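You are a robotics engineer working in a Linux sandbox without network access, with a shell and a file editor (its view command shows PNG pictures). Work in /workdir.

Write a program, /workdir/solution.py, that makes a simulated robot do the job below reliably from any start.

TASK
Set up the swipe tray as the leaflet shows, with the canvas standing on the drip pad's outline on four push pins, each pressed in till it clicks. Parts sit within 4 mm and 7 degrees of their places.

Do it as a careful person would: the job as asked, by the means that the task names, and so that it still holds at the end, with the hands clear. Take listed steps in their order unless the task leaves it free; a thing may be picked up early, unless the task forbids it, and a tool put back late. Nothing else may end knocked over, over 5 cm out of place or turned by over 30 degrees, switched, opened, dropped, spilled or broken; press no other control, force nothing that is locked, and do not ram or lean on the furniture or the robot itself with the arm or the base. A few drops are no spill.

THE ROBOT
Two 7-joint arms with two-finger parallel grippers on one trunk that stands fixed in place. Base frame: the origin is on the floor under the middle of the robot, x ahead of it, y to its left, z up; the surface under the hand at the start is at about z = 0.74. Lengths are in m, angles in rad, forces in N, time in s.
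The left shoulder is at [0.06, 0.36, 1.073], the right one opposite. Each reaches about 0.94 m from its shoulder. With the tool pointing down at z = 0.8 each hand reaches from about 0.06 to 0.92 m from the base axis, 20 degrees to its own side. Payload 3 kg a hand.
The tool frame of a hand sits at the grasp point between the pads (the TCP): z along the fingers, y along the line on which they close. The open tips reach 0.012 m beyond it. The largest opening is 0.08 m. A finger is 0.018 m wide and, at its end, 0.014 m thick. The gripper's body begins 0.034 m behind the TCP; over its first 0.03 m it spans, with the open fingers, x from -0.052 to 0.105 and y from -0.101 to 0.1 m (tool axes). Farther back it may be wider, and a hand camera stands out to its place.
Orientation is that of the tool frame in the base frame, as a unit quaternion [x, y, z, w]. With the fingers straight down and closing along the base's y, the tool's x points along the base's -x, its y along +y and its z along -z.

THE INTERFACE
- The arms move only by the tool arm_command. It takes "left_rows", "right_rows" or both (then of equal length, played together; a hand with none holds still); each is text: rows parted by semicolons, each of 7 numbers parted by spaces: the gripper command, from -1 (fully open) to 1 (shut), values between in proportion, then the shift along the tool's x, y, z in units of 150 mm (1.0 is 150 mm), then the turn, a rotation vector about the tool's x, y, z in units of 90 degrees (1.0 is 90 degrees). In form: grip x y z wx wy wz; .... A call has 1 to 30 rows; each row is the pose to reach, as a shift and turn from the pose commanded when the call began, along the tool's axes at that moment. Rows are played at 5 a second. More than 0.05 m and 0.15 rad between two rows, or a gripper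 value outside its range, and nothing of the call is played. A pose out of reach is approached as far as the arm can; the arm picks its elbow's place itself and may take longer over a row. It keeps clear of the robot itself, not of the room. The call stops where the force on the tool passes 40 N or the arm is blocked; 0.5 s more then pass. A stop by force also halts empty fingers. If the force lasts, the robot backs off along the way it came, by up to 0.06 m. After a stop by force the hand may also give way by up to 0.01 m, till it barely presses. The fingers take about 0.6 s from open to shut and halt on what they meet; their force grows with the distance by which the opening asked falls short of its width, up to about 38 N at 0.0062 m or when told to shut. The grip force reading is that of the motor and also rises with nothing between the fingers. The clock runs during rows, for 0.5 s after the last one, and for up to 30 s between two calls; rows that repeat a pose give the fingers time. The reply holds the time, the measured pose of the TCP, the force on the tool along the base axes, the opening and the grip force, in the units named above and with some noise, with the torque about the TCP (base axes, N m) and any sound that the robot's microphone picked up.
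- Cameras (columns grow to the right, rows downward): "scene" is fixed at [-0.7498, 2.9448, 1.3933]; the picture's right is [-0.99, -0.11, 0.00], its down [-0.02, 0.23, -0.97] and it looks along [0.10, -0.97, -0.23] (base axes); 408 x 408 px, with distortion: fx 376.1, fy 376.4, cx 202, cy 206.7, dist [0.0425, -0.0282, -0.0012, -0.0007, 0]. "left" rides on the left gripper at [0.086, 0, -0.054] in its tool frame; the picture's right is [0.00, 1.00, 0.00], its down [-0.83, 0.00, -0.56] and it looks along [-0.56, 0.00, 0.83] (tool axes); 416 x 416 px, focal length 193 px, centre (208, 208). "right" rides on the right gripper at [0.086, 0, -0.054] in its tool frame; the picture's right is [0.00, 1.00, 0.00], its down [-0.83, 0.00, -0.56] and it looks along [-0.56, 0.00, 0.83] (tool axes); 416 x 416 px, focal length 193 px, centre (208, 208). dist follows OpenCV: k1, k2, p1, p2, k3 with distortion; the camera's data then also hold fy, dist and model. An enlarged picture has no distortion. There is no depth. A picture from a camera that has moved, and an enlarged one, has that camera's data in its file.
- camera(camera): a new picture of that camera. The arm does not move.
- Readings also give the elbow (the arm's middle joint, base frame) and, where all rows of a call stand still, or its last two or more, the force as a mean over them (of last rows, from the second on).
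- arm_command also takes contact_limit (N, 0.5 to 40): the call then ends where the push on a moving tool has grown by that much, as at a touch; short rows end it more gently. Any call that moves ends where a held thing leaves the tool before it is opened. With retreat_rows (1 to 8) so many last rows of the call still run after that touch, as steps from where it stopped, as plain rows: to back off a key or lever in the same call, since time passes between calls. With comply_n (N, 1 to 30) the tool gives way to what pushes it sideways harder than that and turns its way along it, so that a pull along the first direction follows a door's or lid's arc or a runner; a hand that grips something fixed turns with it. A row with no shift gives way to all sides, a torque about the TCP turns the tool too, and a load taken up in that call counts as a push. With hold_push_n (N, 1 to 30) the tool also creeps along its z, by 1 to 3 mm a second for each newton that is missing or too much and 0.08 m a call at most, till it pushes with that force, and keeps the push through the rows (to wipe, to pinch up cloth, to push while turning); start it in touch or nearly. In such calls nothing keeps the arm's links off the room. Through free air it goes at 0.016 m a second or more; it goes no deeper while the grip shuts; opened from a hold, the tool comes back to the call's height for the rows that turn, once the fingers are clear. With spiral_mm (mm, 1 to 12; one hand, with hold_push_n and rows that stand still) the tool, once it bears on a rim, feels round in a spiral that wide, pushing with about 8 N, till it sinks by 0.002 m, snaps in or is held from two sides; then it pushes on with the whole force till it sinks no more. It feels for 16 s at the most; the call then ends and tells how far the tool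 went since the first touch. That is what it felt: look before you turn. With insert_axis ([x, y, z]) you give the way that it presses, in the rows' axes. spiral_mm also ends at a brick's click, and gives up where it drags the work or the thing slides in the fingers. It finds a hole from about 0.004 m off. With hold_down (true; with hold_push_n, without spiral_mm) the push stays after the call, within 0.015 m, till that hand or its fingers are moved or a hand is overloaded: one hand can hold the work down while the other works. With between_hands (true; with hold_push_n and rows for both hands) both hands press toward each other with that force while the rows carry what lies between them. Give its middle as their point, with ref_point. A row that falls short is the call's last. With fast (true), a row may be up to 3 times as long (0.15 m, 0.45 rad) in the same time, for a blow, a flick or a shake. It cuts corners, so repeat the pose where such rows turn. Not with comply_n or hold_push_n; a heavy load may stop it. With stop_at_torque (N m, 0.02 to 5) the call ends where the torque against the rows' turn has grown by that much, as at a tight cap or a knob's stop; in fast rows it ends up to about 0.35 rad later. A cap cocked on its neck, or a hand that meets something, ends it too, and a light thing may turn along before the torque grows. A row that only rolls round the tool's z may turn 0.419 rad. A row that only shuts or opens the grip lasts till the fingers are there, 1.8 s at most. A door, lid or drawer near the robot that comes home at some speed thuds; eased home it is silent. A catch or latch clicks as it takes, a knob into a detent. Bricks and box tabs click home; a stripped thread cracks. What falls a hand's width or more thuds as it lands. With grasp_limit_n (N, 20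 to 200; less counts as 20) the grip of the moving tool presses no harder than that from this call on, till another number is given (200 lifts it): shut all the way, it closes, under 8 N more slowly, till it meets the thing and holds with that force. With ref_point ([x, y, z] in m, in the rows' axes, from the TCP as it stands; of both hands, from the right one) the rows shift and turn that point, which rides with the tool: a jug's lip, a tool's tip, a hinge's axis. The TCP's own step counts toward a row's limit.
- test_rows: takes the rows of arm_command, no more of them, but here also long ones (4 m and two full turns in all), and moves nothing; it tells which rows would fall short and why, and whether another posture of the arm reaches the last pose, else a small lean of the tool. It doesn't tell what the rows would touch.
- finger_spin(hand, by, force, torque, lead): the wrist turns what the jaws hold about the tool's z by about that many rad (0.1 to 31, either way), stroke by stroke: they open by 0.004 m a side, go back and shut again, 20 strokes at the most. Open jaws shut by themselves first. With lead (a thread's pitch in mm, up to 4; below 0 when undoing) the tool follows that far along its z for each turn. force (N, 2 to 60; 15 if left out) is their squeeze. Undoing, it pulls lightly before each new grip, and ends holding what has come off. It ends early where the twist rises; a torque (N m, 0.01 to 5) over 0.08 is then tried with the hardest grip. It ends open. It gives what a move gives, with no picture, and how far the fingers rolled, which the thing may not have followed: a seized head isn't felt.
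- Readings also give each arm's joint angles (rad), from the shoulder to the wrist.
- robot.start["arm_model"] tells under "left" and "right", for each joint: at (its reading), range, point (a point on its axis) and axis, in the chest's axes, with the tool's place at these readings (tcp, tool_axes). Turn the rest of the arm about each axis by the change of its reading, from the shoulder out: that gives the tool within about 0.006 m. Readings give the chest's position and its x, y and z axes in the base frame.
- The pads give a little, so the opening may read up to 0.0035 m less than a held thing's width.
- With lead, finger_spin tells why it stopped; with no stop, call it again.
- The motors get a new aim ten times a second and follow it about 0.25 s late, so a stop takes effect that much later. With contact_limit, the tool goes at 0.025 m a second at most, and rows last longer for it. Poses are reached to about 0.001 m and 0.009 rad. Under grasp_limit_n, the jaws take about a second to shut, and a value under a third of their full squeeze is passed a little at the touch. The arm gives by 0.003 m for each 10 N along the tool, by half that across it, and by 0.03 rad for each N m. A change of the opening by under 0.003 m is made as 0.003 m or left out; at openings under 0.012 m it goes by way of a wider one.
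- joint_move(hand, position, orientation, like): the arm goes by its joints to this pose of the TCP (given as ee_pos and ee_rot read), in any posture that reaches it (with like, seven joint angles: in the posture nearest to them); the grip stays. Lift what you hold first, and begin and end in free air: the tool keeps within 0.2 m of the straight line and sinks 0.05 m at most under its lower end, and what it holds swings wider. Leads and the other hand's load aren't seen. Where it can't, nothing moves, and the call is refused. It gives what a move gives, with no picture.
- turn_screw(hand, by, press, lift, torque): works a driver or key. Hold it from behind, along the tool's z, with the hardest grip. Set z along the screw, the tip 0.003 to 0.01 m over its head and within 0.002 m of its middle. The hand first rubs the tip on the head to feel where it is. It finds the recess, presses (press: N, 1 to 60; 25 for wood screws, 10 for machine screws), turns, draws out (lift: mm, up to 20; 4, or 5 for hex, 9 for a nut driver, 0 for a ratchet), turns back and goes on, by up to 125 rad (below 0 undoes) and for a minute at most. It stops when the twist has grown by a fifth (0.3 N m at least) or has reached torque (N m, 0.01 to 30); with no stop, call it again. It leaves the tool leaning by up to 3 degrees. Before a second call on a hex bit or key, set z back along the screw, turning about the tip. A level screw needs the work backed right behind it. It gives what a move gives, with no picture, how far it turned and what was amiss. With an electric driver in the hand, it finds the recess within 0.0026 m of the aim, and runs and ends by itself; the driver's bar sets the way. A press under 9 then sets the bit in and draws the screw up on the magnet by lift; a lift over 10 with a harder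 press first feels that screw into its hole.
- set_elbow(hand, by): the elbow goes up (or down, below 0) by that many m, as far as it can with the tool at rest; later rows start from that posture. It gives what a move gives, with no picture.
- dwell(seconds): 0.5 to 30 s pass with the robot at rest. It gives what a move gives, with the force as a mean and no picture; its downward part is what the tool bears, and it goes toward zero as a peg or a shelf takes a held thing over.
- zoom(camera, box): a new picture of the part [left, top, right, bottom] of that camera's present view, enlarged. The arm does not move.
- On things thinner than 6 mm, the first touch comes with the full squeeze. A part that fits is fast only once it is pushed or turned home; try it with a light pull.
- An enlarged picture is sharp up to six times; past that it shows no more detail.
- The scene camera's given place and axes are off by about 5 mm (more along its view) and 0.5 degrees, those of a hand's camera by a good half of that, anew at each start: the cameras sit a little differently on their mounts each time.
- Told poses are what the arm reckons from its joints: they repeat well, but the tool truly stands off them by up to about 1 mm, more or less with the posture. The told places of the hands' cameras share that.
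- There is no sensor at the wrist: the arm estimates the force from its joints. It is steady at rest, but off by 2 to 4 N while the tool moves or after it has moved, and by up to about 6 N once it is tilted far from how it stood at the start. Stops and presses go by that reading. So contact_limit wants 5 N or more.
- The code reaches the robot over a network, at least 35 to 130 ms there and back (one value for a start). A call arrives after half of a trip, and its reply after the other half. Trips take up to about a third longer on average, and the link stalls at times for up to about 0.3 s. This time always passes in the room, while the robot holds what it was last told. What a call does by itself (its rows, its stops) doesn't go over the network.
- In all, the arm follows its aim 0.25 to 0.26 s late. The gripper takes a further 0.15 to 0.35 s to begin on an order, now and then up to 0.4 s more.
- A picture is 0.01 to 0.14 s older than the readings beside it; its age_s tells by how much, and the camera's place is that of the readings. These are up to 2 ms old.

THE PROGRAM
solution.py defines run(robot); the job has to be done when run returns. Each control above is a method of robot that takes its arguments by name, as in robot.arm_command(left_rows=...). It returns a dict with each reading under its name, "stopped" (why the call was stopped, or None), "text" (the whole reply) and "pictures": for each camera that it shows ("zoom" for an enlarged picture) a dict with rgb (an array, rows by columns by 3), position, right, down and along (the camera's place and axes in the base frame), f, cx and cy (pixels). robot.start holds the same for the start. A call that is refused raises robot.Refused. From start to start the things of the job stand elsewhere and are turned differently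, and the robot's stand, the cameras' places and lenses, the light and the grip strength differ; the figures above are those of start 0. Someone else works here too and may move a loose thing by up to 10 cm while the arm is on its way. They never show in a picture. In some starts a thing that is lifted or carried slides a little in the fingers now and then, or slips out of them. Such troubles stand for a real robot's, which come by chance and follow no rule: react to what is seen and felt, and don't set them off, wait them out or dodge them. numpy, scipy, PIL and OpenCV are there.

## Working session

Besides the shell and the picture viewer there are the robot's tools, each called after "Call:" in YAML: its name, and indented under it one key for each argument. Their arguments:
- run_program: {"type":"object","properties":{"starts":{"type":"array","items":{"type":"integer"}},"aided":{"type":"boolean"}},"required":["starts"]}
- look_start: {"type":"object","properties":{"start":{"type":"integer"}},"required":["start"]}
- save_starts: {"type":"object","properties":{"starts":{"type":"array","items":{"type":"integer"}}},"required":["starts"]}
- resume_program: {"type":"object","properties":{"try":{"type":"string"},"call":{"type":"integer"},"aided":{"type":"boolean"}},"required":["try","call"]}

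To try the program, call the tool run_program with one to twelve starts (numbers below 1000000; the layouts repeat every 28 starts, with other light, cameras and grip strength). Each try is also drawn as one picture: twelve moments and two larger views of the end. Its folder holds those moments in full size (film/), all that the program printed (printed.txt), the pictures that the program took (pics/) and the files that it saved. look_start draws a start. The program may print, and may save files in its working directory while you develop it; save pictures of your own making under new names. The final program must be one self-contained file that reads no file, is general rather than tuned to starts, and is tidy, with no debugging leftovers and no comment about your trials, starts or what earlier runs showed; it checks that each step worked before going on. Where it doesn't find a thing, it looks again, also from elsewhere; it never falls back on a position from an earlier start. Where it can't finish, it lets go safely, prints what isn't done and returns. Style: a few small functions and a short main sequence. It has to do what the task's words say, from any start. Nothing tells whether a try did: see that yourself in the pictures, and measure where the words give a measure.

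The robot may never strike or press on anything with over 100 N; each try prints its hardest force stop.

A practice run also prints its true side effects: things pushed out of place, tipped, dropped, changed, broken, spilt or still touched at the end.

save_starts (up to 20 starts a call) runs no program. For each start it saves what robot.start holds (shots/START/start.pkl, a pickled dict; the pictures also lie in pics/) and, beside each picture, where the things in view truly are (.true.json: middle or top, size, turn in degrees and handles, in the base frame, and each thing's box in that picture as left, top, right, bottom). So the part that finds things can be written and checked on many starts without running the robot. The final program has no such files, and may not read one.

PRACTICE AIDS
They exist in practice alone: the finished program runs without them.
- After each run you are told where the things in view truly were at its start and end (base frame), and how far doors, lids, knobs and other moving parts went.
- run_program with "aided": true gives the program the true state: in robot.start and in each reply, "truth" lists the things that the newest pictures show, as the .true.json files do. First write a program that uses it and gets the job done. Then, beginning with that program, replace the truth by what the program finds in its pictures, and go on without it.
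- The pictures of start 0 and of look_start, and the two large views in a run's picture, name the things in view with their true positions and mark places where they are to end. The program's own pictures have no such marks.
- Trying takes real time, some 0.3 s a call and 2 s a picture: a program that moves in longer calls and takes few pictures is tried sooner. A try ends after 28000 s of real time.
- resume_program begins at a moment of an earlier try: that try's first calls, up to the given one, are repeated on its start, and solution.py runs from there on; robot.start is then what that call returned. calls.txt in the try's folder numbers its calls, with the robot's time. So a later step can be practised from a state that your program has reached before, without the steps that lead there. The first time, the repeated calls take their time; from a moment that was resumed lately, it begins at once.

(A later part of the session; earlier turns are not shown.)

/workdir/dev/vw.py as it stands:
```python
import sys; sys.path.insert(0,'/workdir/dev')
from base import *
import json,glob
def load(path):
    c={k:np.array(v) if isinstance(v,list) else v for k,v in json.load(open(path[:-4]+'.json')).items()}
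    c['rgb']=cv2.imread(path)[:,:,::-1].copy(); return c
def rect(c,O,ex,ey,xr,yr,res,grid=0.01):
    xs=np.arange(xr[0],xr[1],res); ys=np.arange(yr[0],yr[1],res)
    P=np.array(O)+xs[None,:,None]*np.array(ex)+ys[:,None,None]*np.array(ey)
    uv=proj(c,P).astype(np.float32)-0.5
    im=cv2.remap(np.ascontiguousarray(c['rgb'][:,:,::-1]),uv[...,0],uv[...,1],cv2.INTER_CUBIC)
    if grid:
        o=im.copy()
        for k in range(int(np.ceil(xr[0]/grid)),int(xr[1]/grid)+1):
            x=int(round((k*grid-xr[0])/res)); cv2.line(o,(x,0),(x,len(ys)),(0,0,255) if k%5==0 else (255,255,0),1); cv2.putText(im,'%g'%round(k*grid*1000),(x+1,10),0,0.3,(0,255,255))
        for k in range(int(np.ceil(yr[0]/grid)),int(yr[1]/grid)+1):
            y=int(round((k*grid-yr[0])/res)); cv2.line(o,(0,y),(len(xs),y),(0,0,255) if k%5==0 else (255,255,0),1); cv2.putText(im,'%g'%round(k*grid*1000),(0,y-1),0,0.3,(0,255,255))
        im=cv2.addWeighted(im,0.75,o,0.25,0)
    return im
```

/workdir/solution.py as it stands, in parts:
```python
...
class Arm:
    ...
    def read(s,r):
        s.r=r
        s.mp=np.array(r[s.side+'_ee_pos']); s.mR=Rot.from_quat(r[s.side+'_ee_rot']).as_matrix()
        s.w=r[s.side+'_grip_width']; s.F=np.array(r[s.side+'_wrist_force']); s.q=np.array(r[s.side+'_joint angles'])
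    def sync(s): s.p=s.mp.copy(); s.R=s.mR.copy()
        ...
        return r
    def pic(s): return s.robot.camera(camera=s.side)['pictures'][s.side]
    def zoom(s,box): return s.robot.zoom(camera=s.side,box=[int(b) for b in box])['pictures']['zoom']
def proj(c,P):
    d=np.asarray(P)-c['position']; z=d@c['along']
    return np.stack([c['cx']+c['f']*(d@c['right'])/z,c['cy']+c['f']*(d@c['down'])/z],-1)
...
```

View /tmp/a.png

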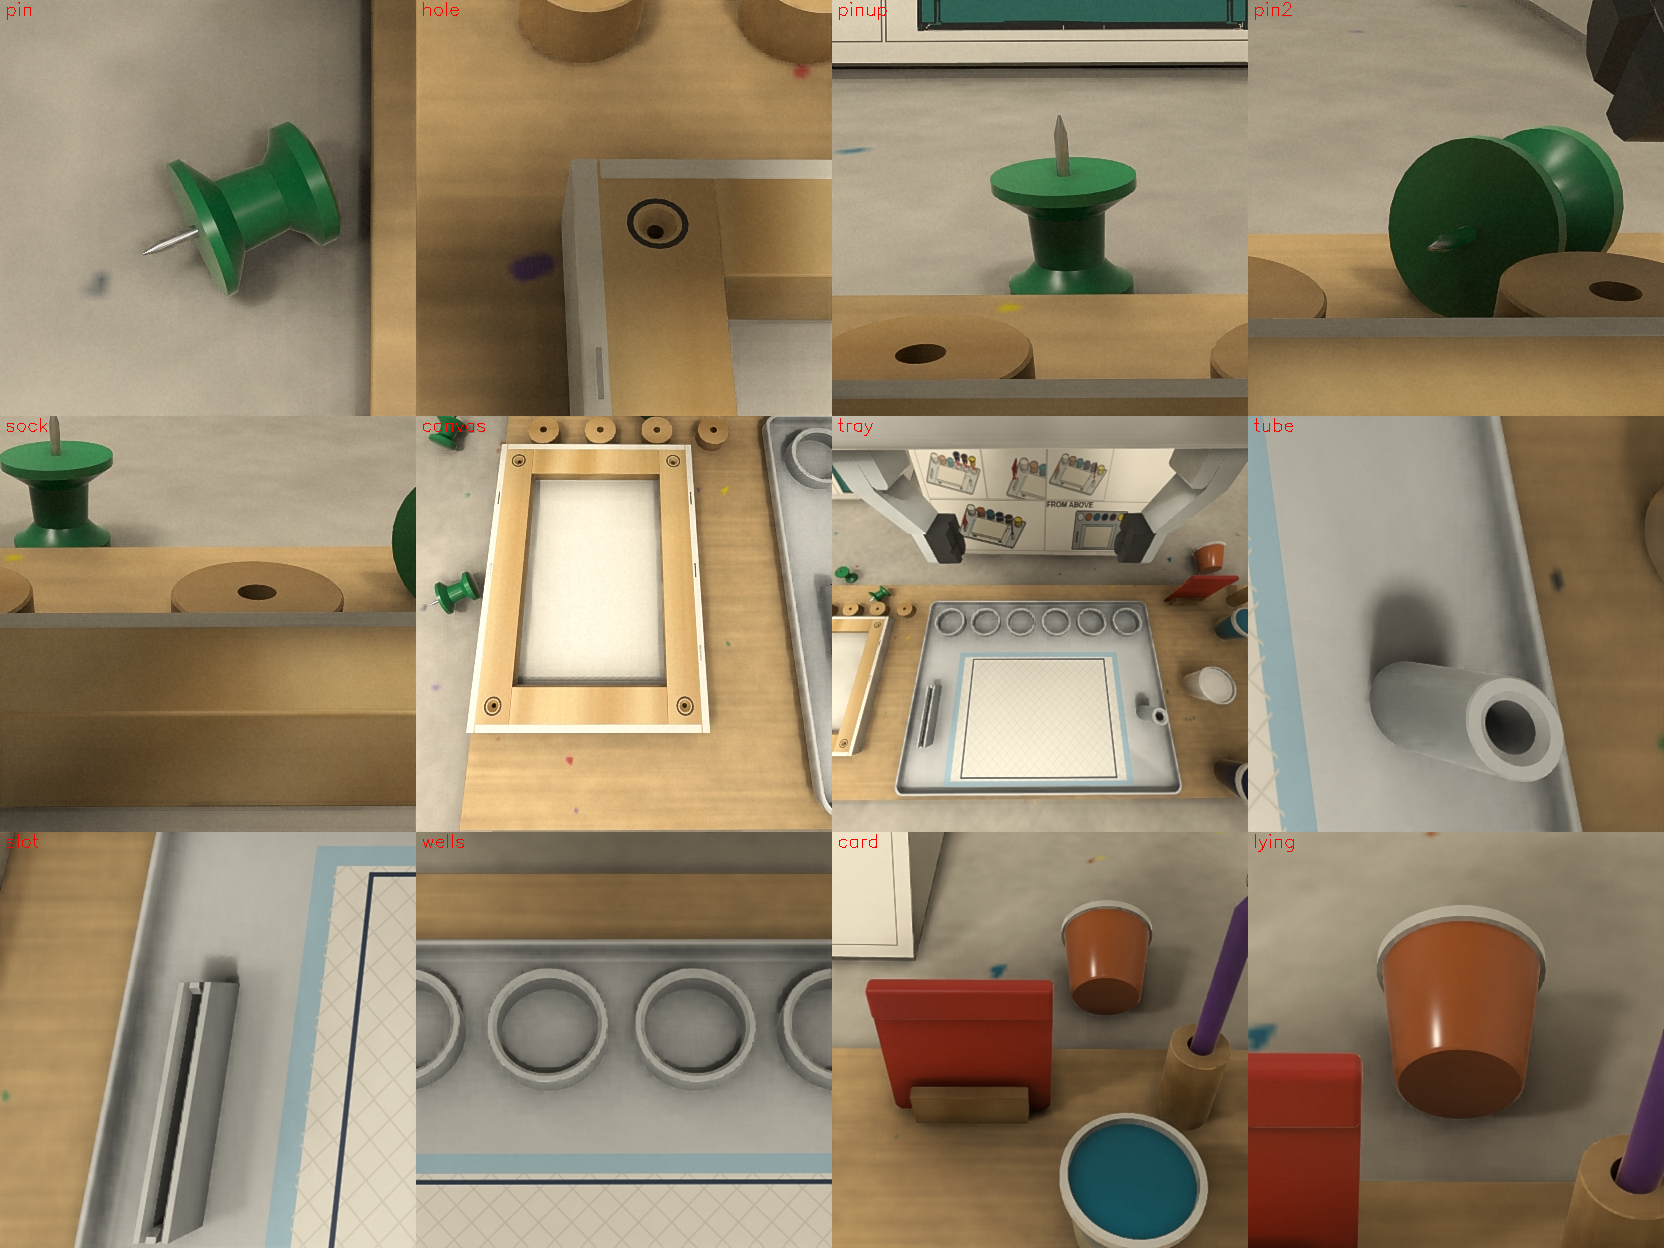

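```bash
cd /workdir
cat > dev/p1_core.py <<'E'
"""Set up the swipe tray: pins into the canvas, canvas onto the pad, pots, card and stylus."""
import itertools

import cv2
import numpy as np
from scipy import ndimage, optimize
from scipy.spatial.transform import Rotation

X, Y, Z = np.eye(3)
DOWN = np.diag([-1.0, 1.0, -1.0])


# ---------------------------------------------------------------- geometry

class Trouble(Exception):
    """A step went otherwise than planned."""


def unit(v):
    v = np.asarray(v, float)
    return v / np.maximum(np.linalg.norm(v, axis=-1, keepdims=True), 1e-12)


def turn(axis, degrees):
    return Rotation.from_rotvec(unit(axis) * np.radians(degrees)).as_matrix()


def angle(a, b):
    return np.degrees(np.arccos(np.clip(unit(a) @ unit(b), -1, 1)))


def pose(position=(0, 0, 0), axes=np.eye(3)):
    matrix = np.eye(4)
    matrix[:3, :3], matrix[:3, 3] = axes, position
    return matrix


def twist(values):
    """The pose given by a shift and a rotation vector."""
    return pose(values[:3], Rotation.from_rotvec(values[3:6]).as_matrix())


def untwist(frame):
    return np.r_[frame[:3, 3], Rotation.from_matrix(frame[:3, :3]).as_rotvec()]


def inverse(frame):
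    return pose(-frame[:3, :3].T @ frame[:3, 3], frame[:3, :3].T)


def apply(frame, points):
    return np.asarray(points, float) @ frame[:3, :3].T + frame[:3, 3]


def shifted(frame, shift):
    return pose(frame[:3, 3] + shift, frame[:3, :3])


def heading(frame):
    return np.degrees(np.arctan2(frame[1, 0], frame[0, 0]))


def between(start, end, step=0.04, degrees=7.5):
    """Poses along the straight way from start (left out) to end."""
    way = untwist(inverse(start) @ end)
    count = max(np.linalg.norm(way[:3]) / step, np.degrees(np.linalg.norm(way[3:])) / degrees, 1)
    return [start @ twist(way * part) for part in np.linspace(0, 1, int(np.ceil(count)) + 1)[1:]]


class View:
    """A picture with its camera."""

    def __init__(self, picture, mount):
        self.rgb = np.ascontiguousarray(picture["rgb"], np.uint8)
        axes = np.column_stack([picture[name] for name in ("right", "down", "along")])
        self.told = pose(picture["position"], Rotation.from_matrix(axes).as_matrix())
        self.frame = self.told @ mount
        self.focal = picture["f"]
        self.centre = np.array([picture["cx"], picture["cy"]]) - 0.5

    @property
    def eye(self):
        return self.frame[:3, 3]

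    def pixels(self, points):
        local = (np.asarray(points) - self.eye) @ self.frame[:3, :3]
        return self.centre + self.focal * local[..., :2] / np.maximum(local[..., 2:], 1e-3)

    def rays(self, pixels):
        flat = (np.asarray(pixels, float) - self.centre) / self.focal
        return unit(flat @ self.frame[:3, :2].T + self.frame[:3, 2])

    def at_height(self, pixels, height):
        rays = self.rays(pixels)
        return self.eye + rays * (height - self.eye[2]) / np.minimum(rays[..., 2:], -1e-3)


def sample(image, pixels, outside=0.0):
    """Interpolated values of an image at an array of pixels."""
    image = np.asarray(image, np.float32)
    flat = np.asarray(pixels, np.float32).reshape(-1, 2)
    padded = np.resize(flat, (len(flat) // 1024 + 1, 1024, 2))
    values = cv2.remap(image, padded, None, cv2.INTER_LINEAR, borderValue=(outside,) * 4)
    return values.reshape(-1, *image.shape[2:])[:len(flat)].reshape(pixels.shape[:-1] + image.shape[2:])


# ---------------------------------------------------------------- the arms

class Chain:
    """The kinematics of one arm, for many postures at once."""

    def __init__(self, model, chest):
        self.zero = np.array(model["at"])
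        self.low, self.high = np.array(model["range"]).T
        self.points = np.array(model["point"]) + chest
        self.axes = unit(model["axis"])
        axes = Rotation.from_matrix(np.array(model["tool_axes"]).T).as_matrix()
        self.tool = pose(np.array(model["tcp"]) + chest, axes)

    def forward(self, postures):
        """The tool's poses, and a point on each joint's axis with that axis."""
        frame = np.tile(np.eye(4), (len(postures), 1, 1))
        points, axes = [], []
        for point, axis, by in zip(self.points, self.axes, (postures - self.zero).T):
            points.append(frame[:, :3, :3] @ point + frame[:, :3, 3])
            axes.append(frame[:, :3, :3] @ axis)
            cross = np.cross(np.eye(3), axis)
            joint = np.tile(np.eye(4), (len(postures), 1, 1))
            joint[:, :3, :3] += np.sin(by)[:, None, None] * cross + (1 - np.cos(by))[:, None, None] * (cross @ cross)
            joint[:, :3, 3] = point - joint[:, :3, :3] @ point
            frame = frame @ joint
        return frame @ self.tool, np.stack(points, 1), np.stack(axes, 1)

    def solve(self, goals, seeds, steps=40):
        """Postures for the goal poses, found from the seeds, and whether each reaches its goal."""
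        postures = np.array(seeds, float)
        middle, half = (self.low + self.high) / 2, (self.high - self.low) / 2
        for left in range(steps, -1, -1):
            tools, points, axes = self.forward(postures)
            spin = Rotation.from_matrix(goals[..., :3, :3] @ tools[:, :3, :3].transpose(0, 2, 1)).as_rotvec()
            error = np.concatenate([goals[..., :3, 3] - tools[:, :3, 3], 0.3 * spin], 1)
            if not left:
                return postures, np.linalg.norm(error, axis=1) < 0.001
            jacobian = np.concatenate([np.cross(axes, tools[:, None, :3, 3] - points), 0.3 * axes], 2)
            ease = -0.25 * ((postures - middle) / half) ** 7 * (left > 3)
            error -= np.einsum("nji,nj->ni", jacobian, ease)
            weights = np.linalg.solve(jacobian.transpose(0, 2, 1) @ jacobian + 2e-4 * np.eye(6), error[..., None])
            change = (jacobian @ weights)[..., 0] + ease
            change /= np.maximum(1, np.abs(change).max(1, keepdims=True) / 0.35)
            postures = np.clip(postures + change, self.low + 0.08, self.high - 0.08)


class Arm:
    """One arm with its gripper and camera, moved in base coordinates."""

    def __init__(self, robot, side):
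        self.robot, self.side = robot, side
        self.chain = Chain(robot.start["arm_model"][side], np.array(robot.start["chest position"]))
        self.mount = np.eye(4)
        self.opening = 0.08
        self.read(robot.start)
        self.camera = inverse(self.tool) @ View(robot.start["pictures"][side], self.mount).told

    def read(self, reply):
        self.reply = reply
        axes = Rotation.from_quat(reply[self.side + "_ee_rot"]).as_matrix()
        self.tool = pose(reply[self.side + "_ee_pos"], axes)
        self.width = reply[self.side + "_grip_width"]
        self.force = np.array(reply[self.side + "_wrist_force"])
        self.posture = np.array(reply[self.side + "_joint angles"])
        return reply["stopped"]

    def rows(self, poses, openings=None):
        openings = [self.opening] * len(poses) if openings is None else openings
        scale = np.repeat([0.15, np.pi / 2], 3)
        rows = [[1 - opening / 0.04, *(untwist(inverse(self.tool) @ frame) / scale)]
                for frame, opening in zip(poses, openings)]
        return "; ".join(" ".join(f"{value:.5f}" for value in row) for row in rows)

    def play(self, poses, openings=None, **options):
        """Run through the poses; tells why the arm was stopped, if it was."""
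        openings = [self.opening] * len(poses) if openings is None else openings
        for first in range(0, len(poses), 30):
            part = slice(first, first + 30)
            rows = self.rows(poses[part], openings[part])
            self.opening = openings[part][-1]
            stopped = self.read(self.robot.arm_command(**{self.side + "_rows": rows}, **options))
            if stopped:
                return stopped
        return None

    def move(self, goal, step=0.04, **options):
        return self.play(between(self.tool, goal, step), **options)

    def grip(self, opening, **options):
        self.play([self.tool], [opening], **options)
        return self.width

    def swing(self, goal, posture):
        quaternion = Rotation.from_matrix(goal[:3, :3]).as_quat()
        return self.read(self.robot.joint_move(hand=self.side, position=goal[:3, 3].tolist(),
                                               orientation=quaternion.tolist(), like=posture.tolist()))

    def look(self):
        return View(self.robot.camera(camera=self.side)["pictures"][self.side], self.mount)

    def zoom(self, point, radius):
        """An enlarged picture of a ball round a point."""
        local = apply(inverse(self.tool @ self.camera @ self.mount), point)
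        depth = max(local[2], 0.02)
        half = int(np.clip(193 * radius * np.linalg.norm(local) / depth ** 2, 35, 208))
        u, v = np.clip(208 + 193 * local[:2] / depth, half, 416 - half).astype(int).tolist()
        reply = self.robot.zoom(camera=self.side, box=[u - half, v - half, u + half, v + half])
        return View(reply["pictures"]["zoom"], self.mount)

    def aimed(self, point, distance, yaw, lean):
        """The tool's pose that sees a point clear of the fingers, the line of sight leaning by lean."""
        axes = turn(Z, yaw) @ turn(Y, 17 - lean) @ DOWN
        sight = turn(Z, yaw) @ turn(Y, -lean) @ -Z
        return pose(point - distance * sight - axes @ self.camera[:3, 3], axes)
E
cat > dev/t1.py <<'E'
import pickle,time
def run(robot):
    L,R=Arm(robot,'left'),Arm(robot,'right')
    tray=np.array([t for t in robot.start['truth'] if t['name']=='swipe tray'][0]['centre']); pad=np.array([tray[0]-0.035,tray[1],0.752])
    out={'truth':robot.start['truth']}
    home={'left':pose([0.35,0.45,1.08],DOWN),'right':pose([0.35,-0.45,1.08],DOWN)}
    L.move(home['left']); R.move(home['right'])
    for A,s in ((L,-1),(R,1)):
        vs=[]
        for d,yaw,lean in ((0.33,0,5),(0.22,70,0),(0.25,70,40),(0.22,0,0),(0.25,0,40),(0.22,-70,0),(0.25,-50,30),(0.22,140,0),(0.3,40,-15)):
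            g=A.aimed(pad,d,yaw*s,lean)
            q,ok=A.chain.solve(g,A.posture[None])
            if not ok[0]: print('no ik',d,yaw,lean); continue
            t=A.reply['time']; st=A.swing(g,q[0])
            print(A.side,d,yaw,lean,st,round(A.reply['time']-t,1),(untwist(inverse(g)@A.tool)*1000).round(1),(A.posture-q[0]).round(2),(untwist(inverse(A.chain.forward(A.posture[None])[0][0])@A.tool)*1000).round(1))
            v=A.zoom(pad,0.15); vs.append(vars(v))
        out[A.side]=vs
        A.swing(home[A.side],A.chain.solve(home[A.side],A.chain.zero[None])[0][0])
        out[A.side+'_f']=[]
        for w in (0.08,0.0):
            A.grip(w); out[A.side+'_f'].append((A.tool,vars(A.zoom(A.tool[:3,3],0.06 if w else 0.02))))
        A.grip(0.08)
    print(L.reply['text'])
    pickle.dump(out,open('o.pkl','wb'))
E
cat dev/p1_core.py dev/t1.py > solution.py
```

```text
(no output)
```

Call:
run_program:
  starts: [0,5]
  aided: true

```text
start 0: the program ran to its end; ended at 58 s after 44 calls; force stops 0; side effects: none; picture: runs/008_start0/film.png
truly, at the start (base frame, m): small blank canvas middle [0.49, 0.27, 0.757], turned 0.0 degrees; white paint pot middle [0.516, -0.283, 0.771], turned 25.0 degrees; copper paint pot middle [0.749, -0.365, 0.761], turned 46.0 degrees; teal paint pot middle [0.608, -0.362, 0.771], turned -77.0 degrees; navy paint pot middle [0.398, -0.299, 0.771], turned -76.0 degrees; umber paint pot middle [0.519, -0.419, 0.771], turned 114.0 degrees; swipe card middle [0.667, -0.3, 0.787], turned 0.0 degrees; dotting stylus middle [0.665, -0.396, 0.814], turned -90.0 degrees; giant push pin middle [0.512, 0.399, 0.752], turned 14.0 degrees; giant push pin middle [0.652, 0.423, 0.752], turned 70.0 degrees; giant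 push pin middle [0.671, 0.253, 0.761], turned -122.0 degrees; giant push pin middle [0.719, 0.332, 0.756], turned -25.0 degrees; swipe tray middle [0.52, -0.035, 0.773], turned -90.0 degrees; swipe board middle [0.535, -0.035, 0.767], turned -90.0 degrees; swipe tray leaflet middle [0.869, -0.048, 0.873], turned -91.0 degrees
truly, at the end (base frame, m): small blank canvas middle [0.49, 0.27, 0.757], turned 0.0 degrees; white paint pot middle [0.516, -0.283, 0.771], turned 25.0 degrees; copper paint pot middle [0.749, -0.365, 0.761], turned 46.0 degrees; teal paint pot middle [0.608, -0.362, 0.771], turned -77.0 degrees; navy paint pot middle [0.398, -0.299, 0.771], turned -76.0 degrees; umber paint pot middle [0.519, -0.419, 0.771], turned 114.0 degrees; yellow paint pot middle [0.398, -0.486, 0.761], turned -161.0 degrees; swipe card middle [0.667, -0.3, 0.787], turned 0.0 degrees; dotting stylus middle [0.665, -0.396, 0.814], turned -90.0 degrees; giant push pin middle [0.512, 0.399, 0.752], turned 14.0 degrees; giant push pin middle [0.652, 0.423, 0.752], turned 70.0 degrees; giant push pin middle [0.671, 0.253, 0.761], turned -122.0 degrees; giant push pin middle [0.719, 0.332, 0.756], turned -25.0 degrees
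 0 0 None 2.9 [ 0.3  0.   0.5 -0.3  4.3  2. ] [-0.01  0.    0.01 -0.   -0.    0.    0.  ] [ 0.4 -0.7  0.4 -0.8  1.   2.2]
left 0.25 0 40 None 1.9 [ 0.3  0.3 -0.2 -0.4 -1.2 -2. ] [-0.07  0.    0.07 -0.   -0.02  0.01  0.01] [ 0.5  0.2 -0.4 -0.7 -1.   0.9]
left 0.22 -70 0 None 2.5 [ 0.2 -0.2  0.2  1.4 -1.7  1.6] [-0.04  0.    0.04  0.   -0.02 -0.01  0.01] [-0.4  0.1  0.1 -0.4  0.1 -1.3]
left 0.25 -50 30 None 2.4 [-0.5  0.1  0.1 -3.8 -2.5 -2. ] [-0.03 -0.    0.03 -0.   -0.02  0.01  0.01] [-0.1  0.3  0.2 -0.1  0.9 -2.1]
no ik 0.22 140 0
no ik 0.3 40 -15
right 0.33 0 5 None 27.0 [-0.9  0.2 -0.   2.2 -1.2 -1.8] [ 0.01  0.   -0.01 -0.   -0.    0.   -0.  ] [ 0.1  0.7  0.3 -1.1  1.  -0.5]
right 0.22 70 0 None 2.7 [-0.3 -0.3  0.2 -2.4  0.7 -0.1] [ 0.   -0.   -0.01 -0.    0.01 -0.   -0.  ] [-0.1 -0.3  0.4  0.2  1.5  0.5]
right 0.25 70 40 None 2.6 [ 0.4 -0.7 -0.3  1.3 -3.6  1.9] [ 0.07 -0.   -0.07  0.    0.01  0.   -0.01] [-0.5 -0.7 -0.3  3.3 -2.   0.9]
right 0.22 0 0 None 3.4 [ 0.6 -0.3 -0.4 -2.  -1.6 -0.3] [ 0.02 -0.01 -0.02  0.    0.01 -0.   -0.01] [-0.  -0.2  0.1 -0.3  1.1  0.7]
right 0.25 0 40 None 2.0 [ 0.1 -0.2 -0.6 -3.9  0.8  0.8] [-0. -0.  0.  0.  0. -0. -0.] [-0.1 -0.   0.2 -0.1  0.8  0.6]
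right 0.22 -70 0 None 2.5 [ 0.2 -0.2 -0.3  2.8  0.6 -2.7] [-0.03  0.    0.03  0.   -0.01  0.    0.  ] [ 1.   0.2 -0.   0.3 -0.1 -0.9]
right 0.25 -50 30 None 1.8 [-0.2  0.3 -0.3 -2.5  2.6  2.7] [-0.03 -0.    0.03  0.   -0.01 -0.    0.01] [ 0.5  0.8 -0.2  0.   0.7  0.1]
no ik 0.22 140 0
right 0.3 40 -15 None 3.5 [-0.1 -1.1 -0.7 -3.3  1.2  0.4] [-0.02  0.    0.03 -0.01 -0.01  0.01  0.01] [-0.1 -0.5 -0.1  0.9 -0.2  0.6]
time: 29.5
left_ee_pos: [0.3499, 0.4498, 1.0801]
left_ee_rot: [-0.002, 1.0, 0.0, 0.0]
left_wrist_force: [0.2, 0.2, 0.2]
left_mean force: [0.19, 0.22, 0.12]
left_wrist_torque: [0.04, 0.11, 0.07]
left_grip_width: 0.0801
left_gripper_force: 0.1
left_joint angles: [-0.136, -0.819, -0.147, 2.754, -0.115, 1.203, -0.192]
left_elbow: [-0.1149, 0.3479, 1.3479]
right_ee_pos: [0.3508, -0.4499, 1.0806]
right_ee_rot: [0.0, 1.0, 0.0, 0.001]
right_wrist_force: [1.8, 0.2, -1.1]
right_mean force: [1.85, 0.16, -1.02]
right_wrist_torque: [-0.06, 0.3, -0.1]
right_grip_width: 0.0801
right_gripper_force: 0.1
right_joint angles: [-0.112, -0.82, -0.169, 2.752, -0.131, 1.203, -0.18]
right_elbow: [-0.1161, -0.3539, 1.3479]
left joints allow a turn about the tool's z of: [4.363, -3.316]
chest position: [-0.0, -0.0002, 1.073]
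chest axes: [[1.0, 0.0, 0.0], [0.0, 1.0, 0.0], [0.0, 0.0, 1.0]]

start 5: the program ran to its end; ended at 57 s after 44 calls; force stops 0; side effects: none; picture: runs/008_start5/film.png
truly, at the start (base frame, m): small blank canvas middle [0.488, 0.456, 0.757], turned -60.0 degrees; white paint pot middle [0.675, -0.342, 0.762], turned 175.0 degrees; copper paint pot middle [0.505, -0.145, 0.771], turned -90.0 degrees; teal paint pot middle [0.574, -0.276, 0.771], turned 31.0 degrees; navy paint pot middle [0.405, -0.155, 0.771], turned -155.0 degrees; umber paint pot middle [0.492, -0.275, 0.771], turned -23.0 degrees; yellow paint pot middle [0.396, -0.251, 0.771], turned -91.0 degrees; swipe card middle [0.667, -0.15, 0.787], turned 0.0 degrees; dotting stylus middle [0.664, -0.246, 0.814], turned -90.0 degrees; giant push pin middle [0.685, 0.391, 0.761], turned 35.0 degrees; giant push pin middle [0.645, 0.54, 0.754], turned 64.0 degrees; giant push pin middle [0.759, 0.53, 0.752], turned -118.0 degrees; giant push pin middle [0.692, 0.274, 0.761], turned -176.0 degrees; swipe tray middle [0.52, 0.115, 0.773], turned -90.0 degrees; swipe board middle [0.535, 0.115, 0.767], turned -90.0 degrees; swipe tray leaflet middle [0.872, 0.094, 0.873], turned -77.0 degrees
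truly, at the end (base frame, m): small blank canvas middle [0.488, 0.456, 0.757], turned -60.0 degrees; white paint pot middle [0.675, -0.342, 0.762], turned 175.0 degrees; copper paint pot middle [0.505, -0.145, 0.771], turned -90.0 degrees; teal paint pot middle [0.574, -0.276, 0.771], turned 31.0 degrees; navy paint pot middle [0.405, -0.155, 0.771], turned -155.0 degrees; umber paint pot middle [0.492, -0.275, 0.771], turned -23.0 degrees; yellow paint pot middle [0.396, -0.251, 0.771], turned -91.0 degrees; swipe card middle [0.667, -0.15, 0.787], turned 0.0 degrees; dotting stylus middle [0.664, -0.246, 0.814], turned -90.0 degrees; giant push pin middle [0.685, 0.391, 0.761], turned 35.0 degrees; giant push pin middle [0.645, 0.54, 0.754], turned 64.0 degrees; giant push pin middle [0.759, 0.53, 0.752], turned -118.0 degrees; giant push pin middle [0.692, 0.274, 0.761], turned -176.0 degrees
.22 0 0 None 3.6 [ 0.1 -0.2  0.2 -2.6  0.4  3.7] [ 0.02 -0.   -0.02 -0.    0.01  0.   -0.01] [ 0.1  0.1  0.5 -1.2  0.9  0.9]
left 0.25 0 40 None 2.1 [-0.4  0.2  0.1  2.7 -1.2 -6.7] [ 0.02  0.   -0.03 -0.   -0.02 -0.    0.02] [ 0.   0.   0.2  0.4  1.4 -1.2]
left 0.22 -70 0 None 2.2 [0.2 0.3 0.2 0.9 3.  0.4] [-0.02 -0.    0.02 -0.    0.    0.   -0.  ] [-0.3  0.4  0.7 -0.4 -1.   0.7]
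left 0.25 -50 30 None 2.0 [ 0.4  0.4 -0.3  3.8 -3.6  1.7] [-0.05 -0.    0.05  0.   -0.01 -0.    0.01] [ 0.3  0.2  0.3  1.4 -0.2  0.9]
no ik 0.22 140 0
left 0.3 40 -15 None 3.2 [ 0.2  0.3  0.4 -0.3 -4.  -2.1] [-0.02  0.    0.02  0.01 -0.01 -0.01  0.01] [ 0.4  0.6 -0.2 -0.5  0.6 -1.6]
right 0.33 0 5 None 30.0 [ 0.3  0.3  0.2  4.2  1.  -1.6] [ 0.03 -0.   -0.04 -0.    0.02  0.01 -0.01] [-0.2 -0.1  0.  -0.4  0.2  0.6]
right 0.22 70 0 None 2.2 [0.1 0.5 0.3 2.  1.3 0.6] [ 0.01 -0.   -0.01  0.    0.    0.   -0.  ] [-0.3  0.3  0.5  0.1 -0.7  0.3]
right 0.25 70 40 None 2.8 [ 0.4 -0.2  0.   0.3 -0.8 -5.3] [ 0.   -0.   -0.    0.    0.01 -0.   -0.01] [ 0.4  0.  -0.   0.8  0.4  0.3]
right 0.22 0 0 None 2.5 [ 0.5  0.5  0.   2.3  2.4 -1.7] [ 0.    0.    0.   -0.01 -0.    0.01 -0.  ] [-0.4 -0.8  0.3  1.5 -0.8  2.3]
right 0.25 0 40 None 2.1 [ 0.1  0.1 -0.4 -2.   0.8  0.4] [-0.02 -0.    0.02 -0.   -0.01  0.    0.  ] [ 0.7 -0.1  0.1  0.   0.9  0. ]
right 0.22 -70 0 None 2.4 [ 0.4 -0.5  0.6  0.7  1.8 -0.2] [-0.02 -0.    0.02  0.   -0.01 -0.    0.  ] [-0.4  0.3  0.2 -1.6 -0.2  0.6]
right 0.25 -50 30 None 2.1 [-0.1  0.6 -0.2  1.1  0.9  2.3] [-0.03 -0.02  0.03 -0.   -0.04 -0.01  0.02] [ 0.7 -0.3  0.8  1.9  0.2 -0.2]
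no ik 0.22 140 0
no ik 0.3 40 -15
time: 31.5
left_ee_pos: [0.3498, 0.4497, 1.0801]
left_ee_rot: [0.0, 1.0, 0.0, 0.001]
left_wrist_force: [1.4, -0.3, 0.8]
left_mean force: [1.41, -0.29, 0.77]
left_wrist_torque: [0.08, 0.06, 0.02]
left_grip_width: 0.0797
left_gripper_force: 0.0
left_joint angles: [-0.155, -0.819, -0.131, 2.756, -0.101, 1.199, -0.208]
left_elbow: [-0.1141, 0.3441, 1.3492]
right_ee_pos: [0.35, -0.45, 1.0802]
right_ee_rot: [0.0, 1.0, 0.0, 0.0]
right_wrist_force: [1.0, 1.5, -1.2]
right_mean force: [0.99, 1.48, -1.22]
right_wrist_torque: [-0.11, 0.22, 0.03]
right_grip_width: 0.08
right_gripper_force: 0.0
right_joint angles: [-0.009, -0.838, -0.258, 2.751, -0.204, 1.218, -0.113]
right_elbow: [-0.1209, -0.3791, 1.3442]
left joints allow a turn about the tool's z of: [4.363, -3.316]
chest position: [0.0, -0.0001, 1.0731]
chest axes: [[1.0, 0.0, 0.0], [0.0, 1.0, 0.0], [0.0, 0.0, 1.0]]
```

```bash
cd /workdir; cat > dev/vw.py <<'E'
import sys,glob,json,pickle,os,time
for _f in sorted(glob.glob('/workdir/dev/p[0-9]*.py')): exec(compile(open(_f).read(),_f,'exec'))
np.set_printoptions(precision=4,suppress=True,linewidth=200)
def mk(d):
    v=View.__new__(View); v.__dict__.update(d); return v
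def load(path,mount=np.eye(4)):
    c=json.load(open(path[:-4]+'.json')); c['rgb']=cv2.imread(path)[:,:,::-1].copy(); return View(c,mount)
def rect(v,O,ex,ey,xr,yr,res,grid=0.01):
    xs=np.arange(xr[0],xr[1],res); ys=np.arange(yr[0],yr[1],res)
    P=np.array(O)+xs[None,:,None]*np.array(ex)+ys[:,None,None]*np.array(ey)
    uv=v.pixels(P).astype(np.float32)
    im=cv2.remap(np.ascontiguousarray(v.rgb[:,:,::-1]),uv[...,0],uv[...,1],cv2.INTER_CUBIC)
    if grid:
        o=im.copy()
        for k in range(int(np.ceil(xr[0]/grid)),int(np.floor(xr[1]/grid))+1):
            x=int(round((k*grid-xr[0])/res)); cv2.line(o,(x,0),(x,len(ys)),(0,0,255) if k%5==0 else (255,255,0),1); cv2.putText(im,'%g'%round(k*grid*1000),(x+1,10),0,0.3,(255,0,255))
        for k in range(int(np.ceil(yr[0]/grid)),int(np.floor(yr[1]/grid))+1):
            y=int(round((k*grid-yr[0])/res)); cv2.line(o,(0,y),(len(xs),y),(0,0,255) if k%5==0 else (255,255,0),1); cv2.putText(im,'%g'%round(k*grid*1000),(0,y-1),0,0.3,(255,0,255))
        im=cv2.addWeighted(im,0.8,o,0.2,0)
    return im
def bgr(v): return np.ascontiguousarray(v.rgb[:,:,::-1])
def dots(im,uv,col=(0,0,255),k=1):
    for u,v in np.asarray(uv).reshape(-1,2):
        u,v=int(round((u+.5)*k-.5)),int(round((v+.5)*k-.5))
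        if 0<=u<im.shape[1] and 0<=v<im.shape[0]: im[v,u]=col
    return im
def sheet(ims,n=4,path='/tmp/a.png',size=None,flip=False):
    ims=[i[::-1,::-1] if flip else i for i in ims]
    if size: ims=[cv2.resize(i,(size,size),interpolation=cv2.INTER_AREA) for i in ims]
    h=max(i.shape[0] for i in ims); w=max(i.shape[1] for i in ims)
    ims=[np.pad(i,((0,h-i.shape[0]),(0,w-i.shape[1]),(0,0))) for i in ims]
    while len(ims)%n: ims.append(ims[0]*0)
    cv2.imwrite(path,np.vstack([np.hstack(ims[i:i+n]) for i in range(0,len(ims),n)]))
E
python3 -c "
from dev.vw import *
o=pickle.load(open('runs/008_start0/o.pkl','rb'))
sheet([bgr(mk(v)) for v in o['left'][:6]]+[bgr(mk(v[1])) for v in o['left_f']],size=312)
cv2.imwrite('/tmp/b.png',rect(mk(o['left'][3]),[0.52,-0.035,0.752],Y,X,(-.15,.15),(-.15,.07),0.0003))
"
```

```text
(no output)
```

View /tmp/a.png

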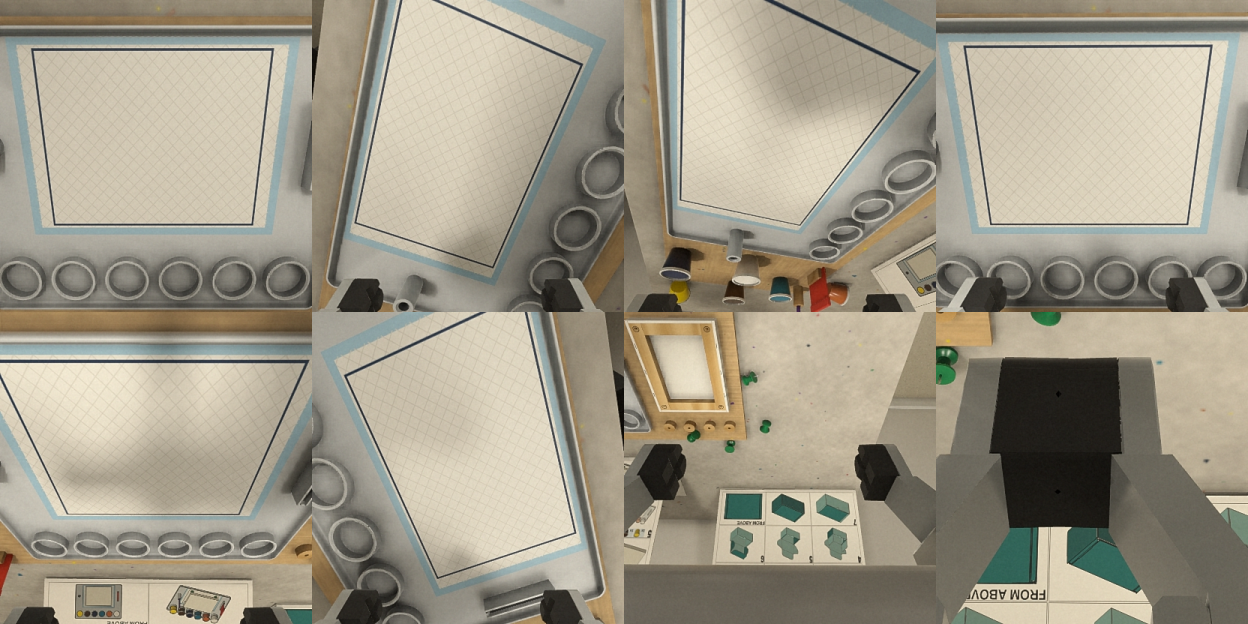

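View /tmp/b.png

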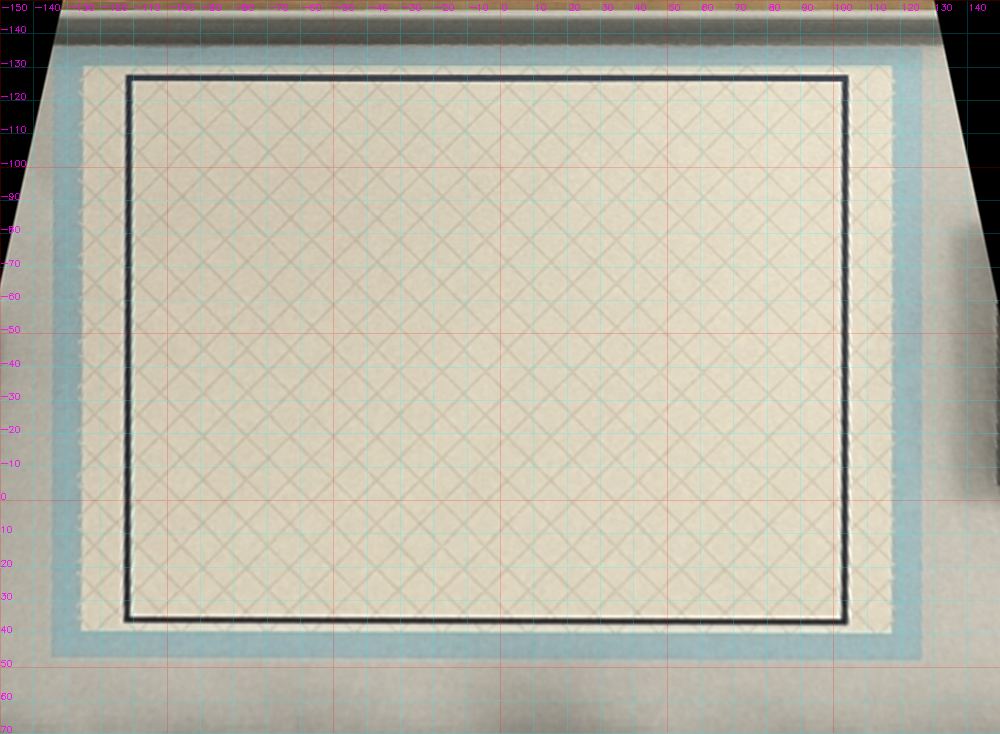

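```bash
cd /workdir; cat > dev/cal0.py <<'E'
from dev.vw import *
def outline(a,b,n=24):
    t=np.linspace(-.9,.9,n); o=np.ones(n); z=0*t
    P=np.concatenate([np.c_[a*o,b*t,z],np.c_[-a*o,b*t,z],np.c_[a*t,b*o,z],np.c_[a*t,-b*o,z]])
    N=np.repeat([X,-X,Y,-Y],n,0); return P,N
def calib(views,pad,freedim=True,dims=(0.0812,0.107)):
    p=np.r_[np.zeros(6),pad,0,dims]
    def un(p): return twist(p[:6]),pose(p[6:9],turn(Z,np.degrees(p[9]))),p[10:12] if freedim else dims
    for reach in (0.012,0.005,0.003):
        m,F,d=un(p); P,N=outline(*d); obs=[]
        t=np.arange(-reach-.003,reach+.003,0.0001)
        for v in views:
            v.frame=v.told@m
            uv=v.pixels(apply(F,P[:,None]+t[:,None]*N[:,None]))
            g=np.log(sample(v.rgb.mean(2),uv,np.nan)+5)
            g=ndimage.gaussian_filter1d(g,4,axis=1)
            r=np.minimum(g[:,60:],g[:,:-60])-g[:,30:-30]
            ok=np.isfinite(r).all(1); r=np.nan_to_num(r); k=r.argmax(1); ok&=r.max(1)>0.25
            w=np.maximum(r-0.5*r.max(1,keepdims=True),0)*(np.abs(np.arange(r.shape[1])-k[:,None])<20)
            off=(w*t[30:-30]).sum(1)/(w.sum(1)+1e-9)
            obs.append((ok,v.pixels(apply(F,P+off[:,None]*N))))
        def res(p):
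            m,F,d=un(p); P,N=outline(*d); out=[]
            for v,(ok,uv) in zip(views,obs):
                v.frame=v.told@m
                Q=apply(inverse(F),v.at_height(uv,F[2,3]))
                out.append((((Q-P)*N).sum(1)*1000)[ok])
            return np.concatenate(out)
        s=optimize.least_squares(res,p,loss='soft_l1',f_scale=0.3,x_scale=0.001); p=s.x
    return p,np.std(s.fun),len(s.fun)
if __name__=='__main__':
  for st in (0,5):
    o=pickle.load(open(f'runs/008_start{st}/o.pkl','rb'))
    tray=np.array([t for t in o['truth'] if t['name']=='swipe tray'][0]['centre'])
    for h in ('left','right'):
        vs=[mk(v) for v in o[h]]
        for fd in (True,False):
            p,r,n=calib(vs,[tray[0]-.045,tray[1],0.752],fd)
            print(st,h,(p[:6]*1000).round(1),((p[6:9]-[*tray[:2],0])*1000).round(1),round(np.degrees(p[9]),2),(p[10:]*1000).round(1),round(r,2),n)
        T,v=o[h+'_f'][1]; v=mk(v); v.frame=v.told@twist(p[:6])
        cv2.imwrite(f'/tmp/f{st}{h}.png',rect(v,apply(T,[0.009,0,0]),T[:3,1],-T[:3,2],(-.02,.02),(-.015,.015),0.0001,0.005))
        pickle.dump(p,open(f'/tmp/cal{st}{h}.pkl','wb'))
  sheet([cv2.imread(f'/tmp/f{st}{h}.png') for st in (0,5) for h in ('left','right')])
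E
python3 -m dev.cal0
```

```text
0 left [ 5.   2.2  0.2  0.9 -9.2  9.6] [-43.4  -0.8 753.1] -0.81 [ 81.2 107.2] 0.14 633
0 left [ 5.   2.1  0.4  0.8 -9.1  8.9] [-43.5  -0.8 753.1] -0.77 [ 81.2 107. ] 0.18 633
0 right [ 1.3 -3.3  4.3  1.3 -7.2 14.6] [-43.    0.7 751.3] -1.03 [ 80.9 106.9] 0.62 732
0 right [ 1.2 -3.3  3.9  1.1 -6.7 15.2] [-43.    0.8 751.4] -1.04 [ 81.2 107. ] 0.62 732
5 left [ 1.3  0.7 -2.3  0.1  1.8 -8. ] [-43.2   0.2 752.8] 0.16 [ 81.1 107.2] 0.23 736
5 left [ 1.5  0.6 -2.3  0.1  1.1 -8. ] [-43.2   0.2 752.8] 0.15 [ 81.2 107. ] 0.27 737
5 right [-1.7 -1.9  1.8  0.5 -2.3  1.1] [-42.7  -0.1 752.7] 0.1 [ 81.  107.1] 0.28 600
5 right [-1.7 -2.   1.7  0.2 -2.5  1.7] [-42.7  -0.1 752.6] 0.06 [ 81.2 107. ] 0.31 601
```

View /tmp/a.png

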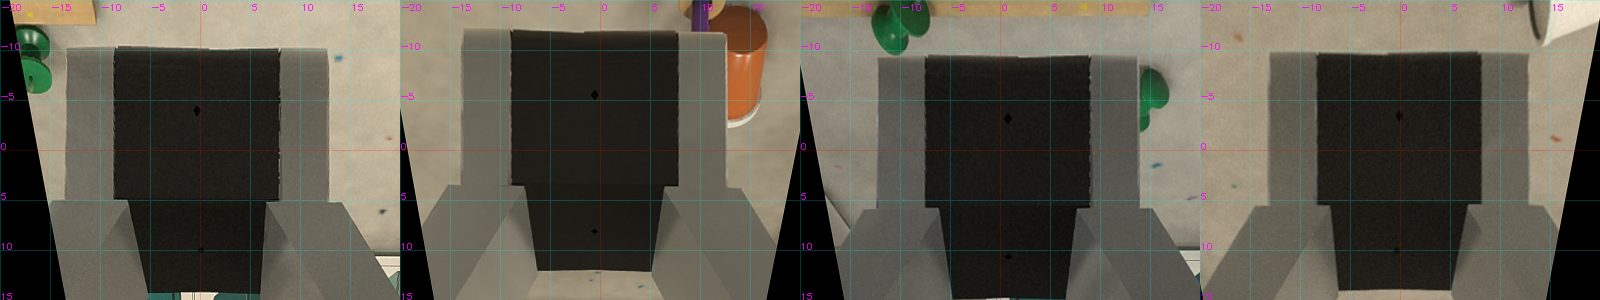

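```bash
cd /workdir; cat > /tmp/x.py <<'E'
from dev.cal0 import *
for st in (0,5):
    o=pickle.load(open(f'runs/008_start{st}/o.pkl','rb'))
    tray=np.array([t for t in o['truth'] if t['name']=='swipe tray'][0]['centre'])
    for h in ('left','right'):
        p=pickle.load(open(f'/tmp/cal{st}{h}.pkl','rb'))
        for d in o[h]:
            v=mk(d); m=twist(p[:6]); v.frame=v.told@m
            F=pose([tray[0]-.043,tray[1],0.7528]); P,N=outline(.0811,.1071)
            t=np.arange(-.009,.009,0.0001)
            uv=v.pixels(apply(F,P[:,None]+t[:,None]*N[:,None]))
            g=ndimage.gaussian_filter1d(np.log(sample(v.rgb.mean(2),uv,np.nan)+5),4,axis=1)
            r=np.minimum(g[:,60:],g[:,:-60])-g[:,30:-30]
            ok=np.isfinite(r).all(1); r=np.nan_to_num(r); k=r.argmax(1); ok&=r.max(1)>0.25
            w=np.maximum(r-0.5*r.max(1,keepdims=True),0)*(np.abs(np.arange(r.shape[1])-k[:,None])<20)
            off=(w*t[30:-30]).sum(1)/(w.sum(1)+1e-9); uv=v.pixels(apply(F,P+off[:,None]*N))
            def res(x):
                v.frame=v.told@twist(x); Q=apply(inverse(F),v.at_height(uv,F[2,3])); return (((Q-P)*N).sum(1)*1000)[ok]
            s=optimize.least_squares(res,p[:6],loss='soft_l1',f_scale=0.3,x_scale=0.001)
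            print(st,h,(s.x*1000).round(1),ok.reshape(4,-1).sum(1),np.std(s.fun).round(2))
E
PYTHONPATH=. python3 /tmp/x.py; grep -h age runs/008_start0/pics/*zoom.json | sed 's/.*age_s//' | tr '\n' ' '
```

```text
": 0.045} ": 0.021} ": 0.04} ": 0.018} ": 0.037} ": 0.037} ": 0.04} ": 0.039} ": 0.043} ": 0.037} ": 0.014} ": 0.034} ": 0.024} ": 0.029} ": 0.026} ": 0.024} ": 0.034} ": 0.039} ": 0.044} Traceback (most recent call last):
  File "/tmp/x.py", line 1, in <module>
    from dev.cal0 import *
  File "/workdir/dev/cal0.py", line 1, in <module>
    from dev.vw import *
  File "/workdir/dev/vw.py", line 2, in <module>
    for _f in sorted(glob.glob('/workdir/dev/p[0-9]*.py')): exec(compile(open(_f).read(),_f,'exec'))
                                                            ~~~~^^^^^^^^^^^^^^^^^^^^^^^^^^^^^^^^^^^^
  File "/workdir/dev/p1_core.py", line 4, in <module>
    import cv2
ModuleNotFoundError: No module named 'cv2'
```

```bash
cd /workdir; echo $PYTHONPATH; python3 - < /tmp/x.py
```

```text
0 left [ 5.   2.5  1.   1.6 -2.6 -2.7] [24 24 24 24] 0.04
0 left [ 5.3  1.9  0.6  2.9 -4.  -2.9] [24 23 16 24] 0.04
0 left [ 5.1  1.8 -0.1  2.2 -1.3 -2.2] [24 22 13 24] 0.08
0 left [ 5.2  2.8  1.   2.8 -2.8 -3. ] [24 24 24 24] 0.04
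0 left [ 5.   1.9  1.   0.4 -0.7 -0.7] [24 24 23 21] 0.04
0 left [ 4.3  3.   1.   0.9 -3.1 -2.6] [24 23 24 16] 0.04
0 left [ 4.8  2.7  1.   0.9 -2.6 -2.6] [24 19 24 16] 0.05
0 right [ 0.6 -2.7  2.8  1.7 -1.9 -1.3] [24 24 24 24] 0.04
0 right [ 0.8 -1.9  2.6  7.1 -1.9 -1.4] [24 23 24 17] 0.03
0 right [ 1.4 -1.7  3.3  4.6  5.  -0.1] [24 22 24 14] 0.06
0 right [ 0.2 -2.5  3.   3.  -1.8 -2.4] [24 24 24 24] 0.05
0 right [ 0.4 -2.2  2.9 -0.3  1.6 -1.1] [24 24 21 21] 0.04
0 right [ 0.1 -2.4  2.9  2.6  1.1 -1.7] [24 23 17 24] 0.03
0 right [ 0.1 -1.5  3.2  0.7  3.9  0.8] [24 20 16 24] 0.05
0 right [ 1.  -1.8  2.2  4.7 -3.7 -0.8] [24 24 24 24] 0.03
5 left [ 1.1  0.3 -2.2 -0.7  1.1 -5. ] [24 24 24 24] 0.04
5 left [ 2.2  0.7 -2.3 -0.4 -1.5 -3.9] [24 23 18 24] 0.03
5 left [ 1.4  0.2 -2.7 -2.1  0.5 -5. ] [24 22 14 24] 0.06
5 left [ 0.8  0.7 -2.2 -0.7  1.3 -5.8] [24 24 24 24] 0.04
5 left [ 1.4  0.4 -2.3 -3.  -0.6 -7.3] [24 24 23 22] 0.04
5 left [ 1.   0.5 -2.1 -0.3  1.7 -6.1] [24 24 24 18] 0.03
5 left [ 1.6  0.2 -2.8 -1.5 -1.  -6.1] [24 20 24 17] 0.04
5 left [ 2.   0.7 -2.3 -0.8 -1.6 -5.2] [24 24 24 24] 0.03
5 right [-1.5 -2.7  1.3 -0.9 -3.1  2.3] [24 24 24 24] 0.04
5 right [-2.1 -1.7  1.6  1.2  0.4  2.4] [24 23 24 17] 0.05
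5 right [-1.8 -2.   1.3 -0.4 -1.8  3.6] [24 23  4 14] 0.05
5 right [-1.4 -1.9  1.3  1.2 -3.   3.8] [24 24 24 24] 0.05
5 right [-2.4 -2.1  1.5  0.7 -1.   4.1] [ 7 24 21 22] 0.04
5 right [-1.6 -2.2  1.8  0.5 -5.   2.4] [24 23 17 24] 0.05
5 right [-1.5 -1.4  1.5  0.8 -2.1  3.7] [24 20 17 24] 0.06
```

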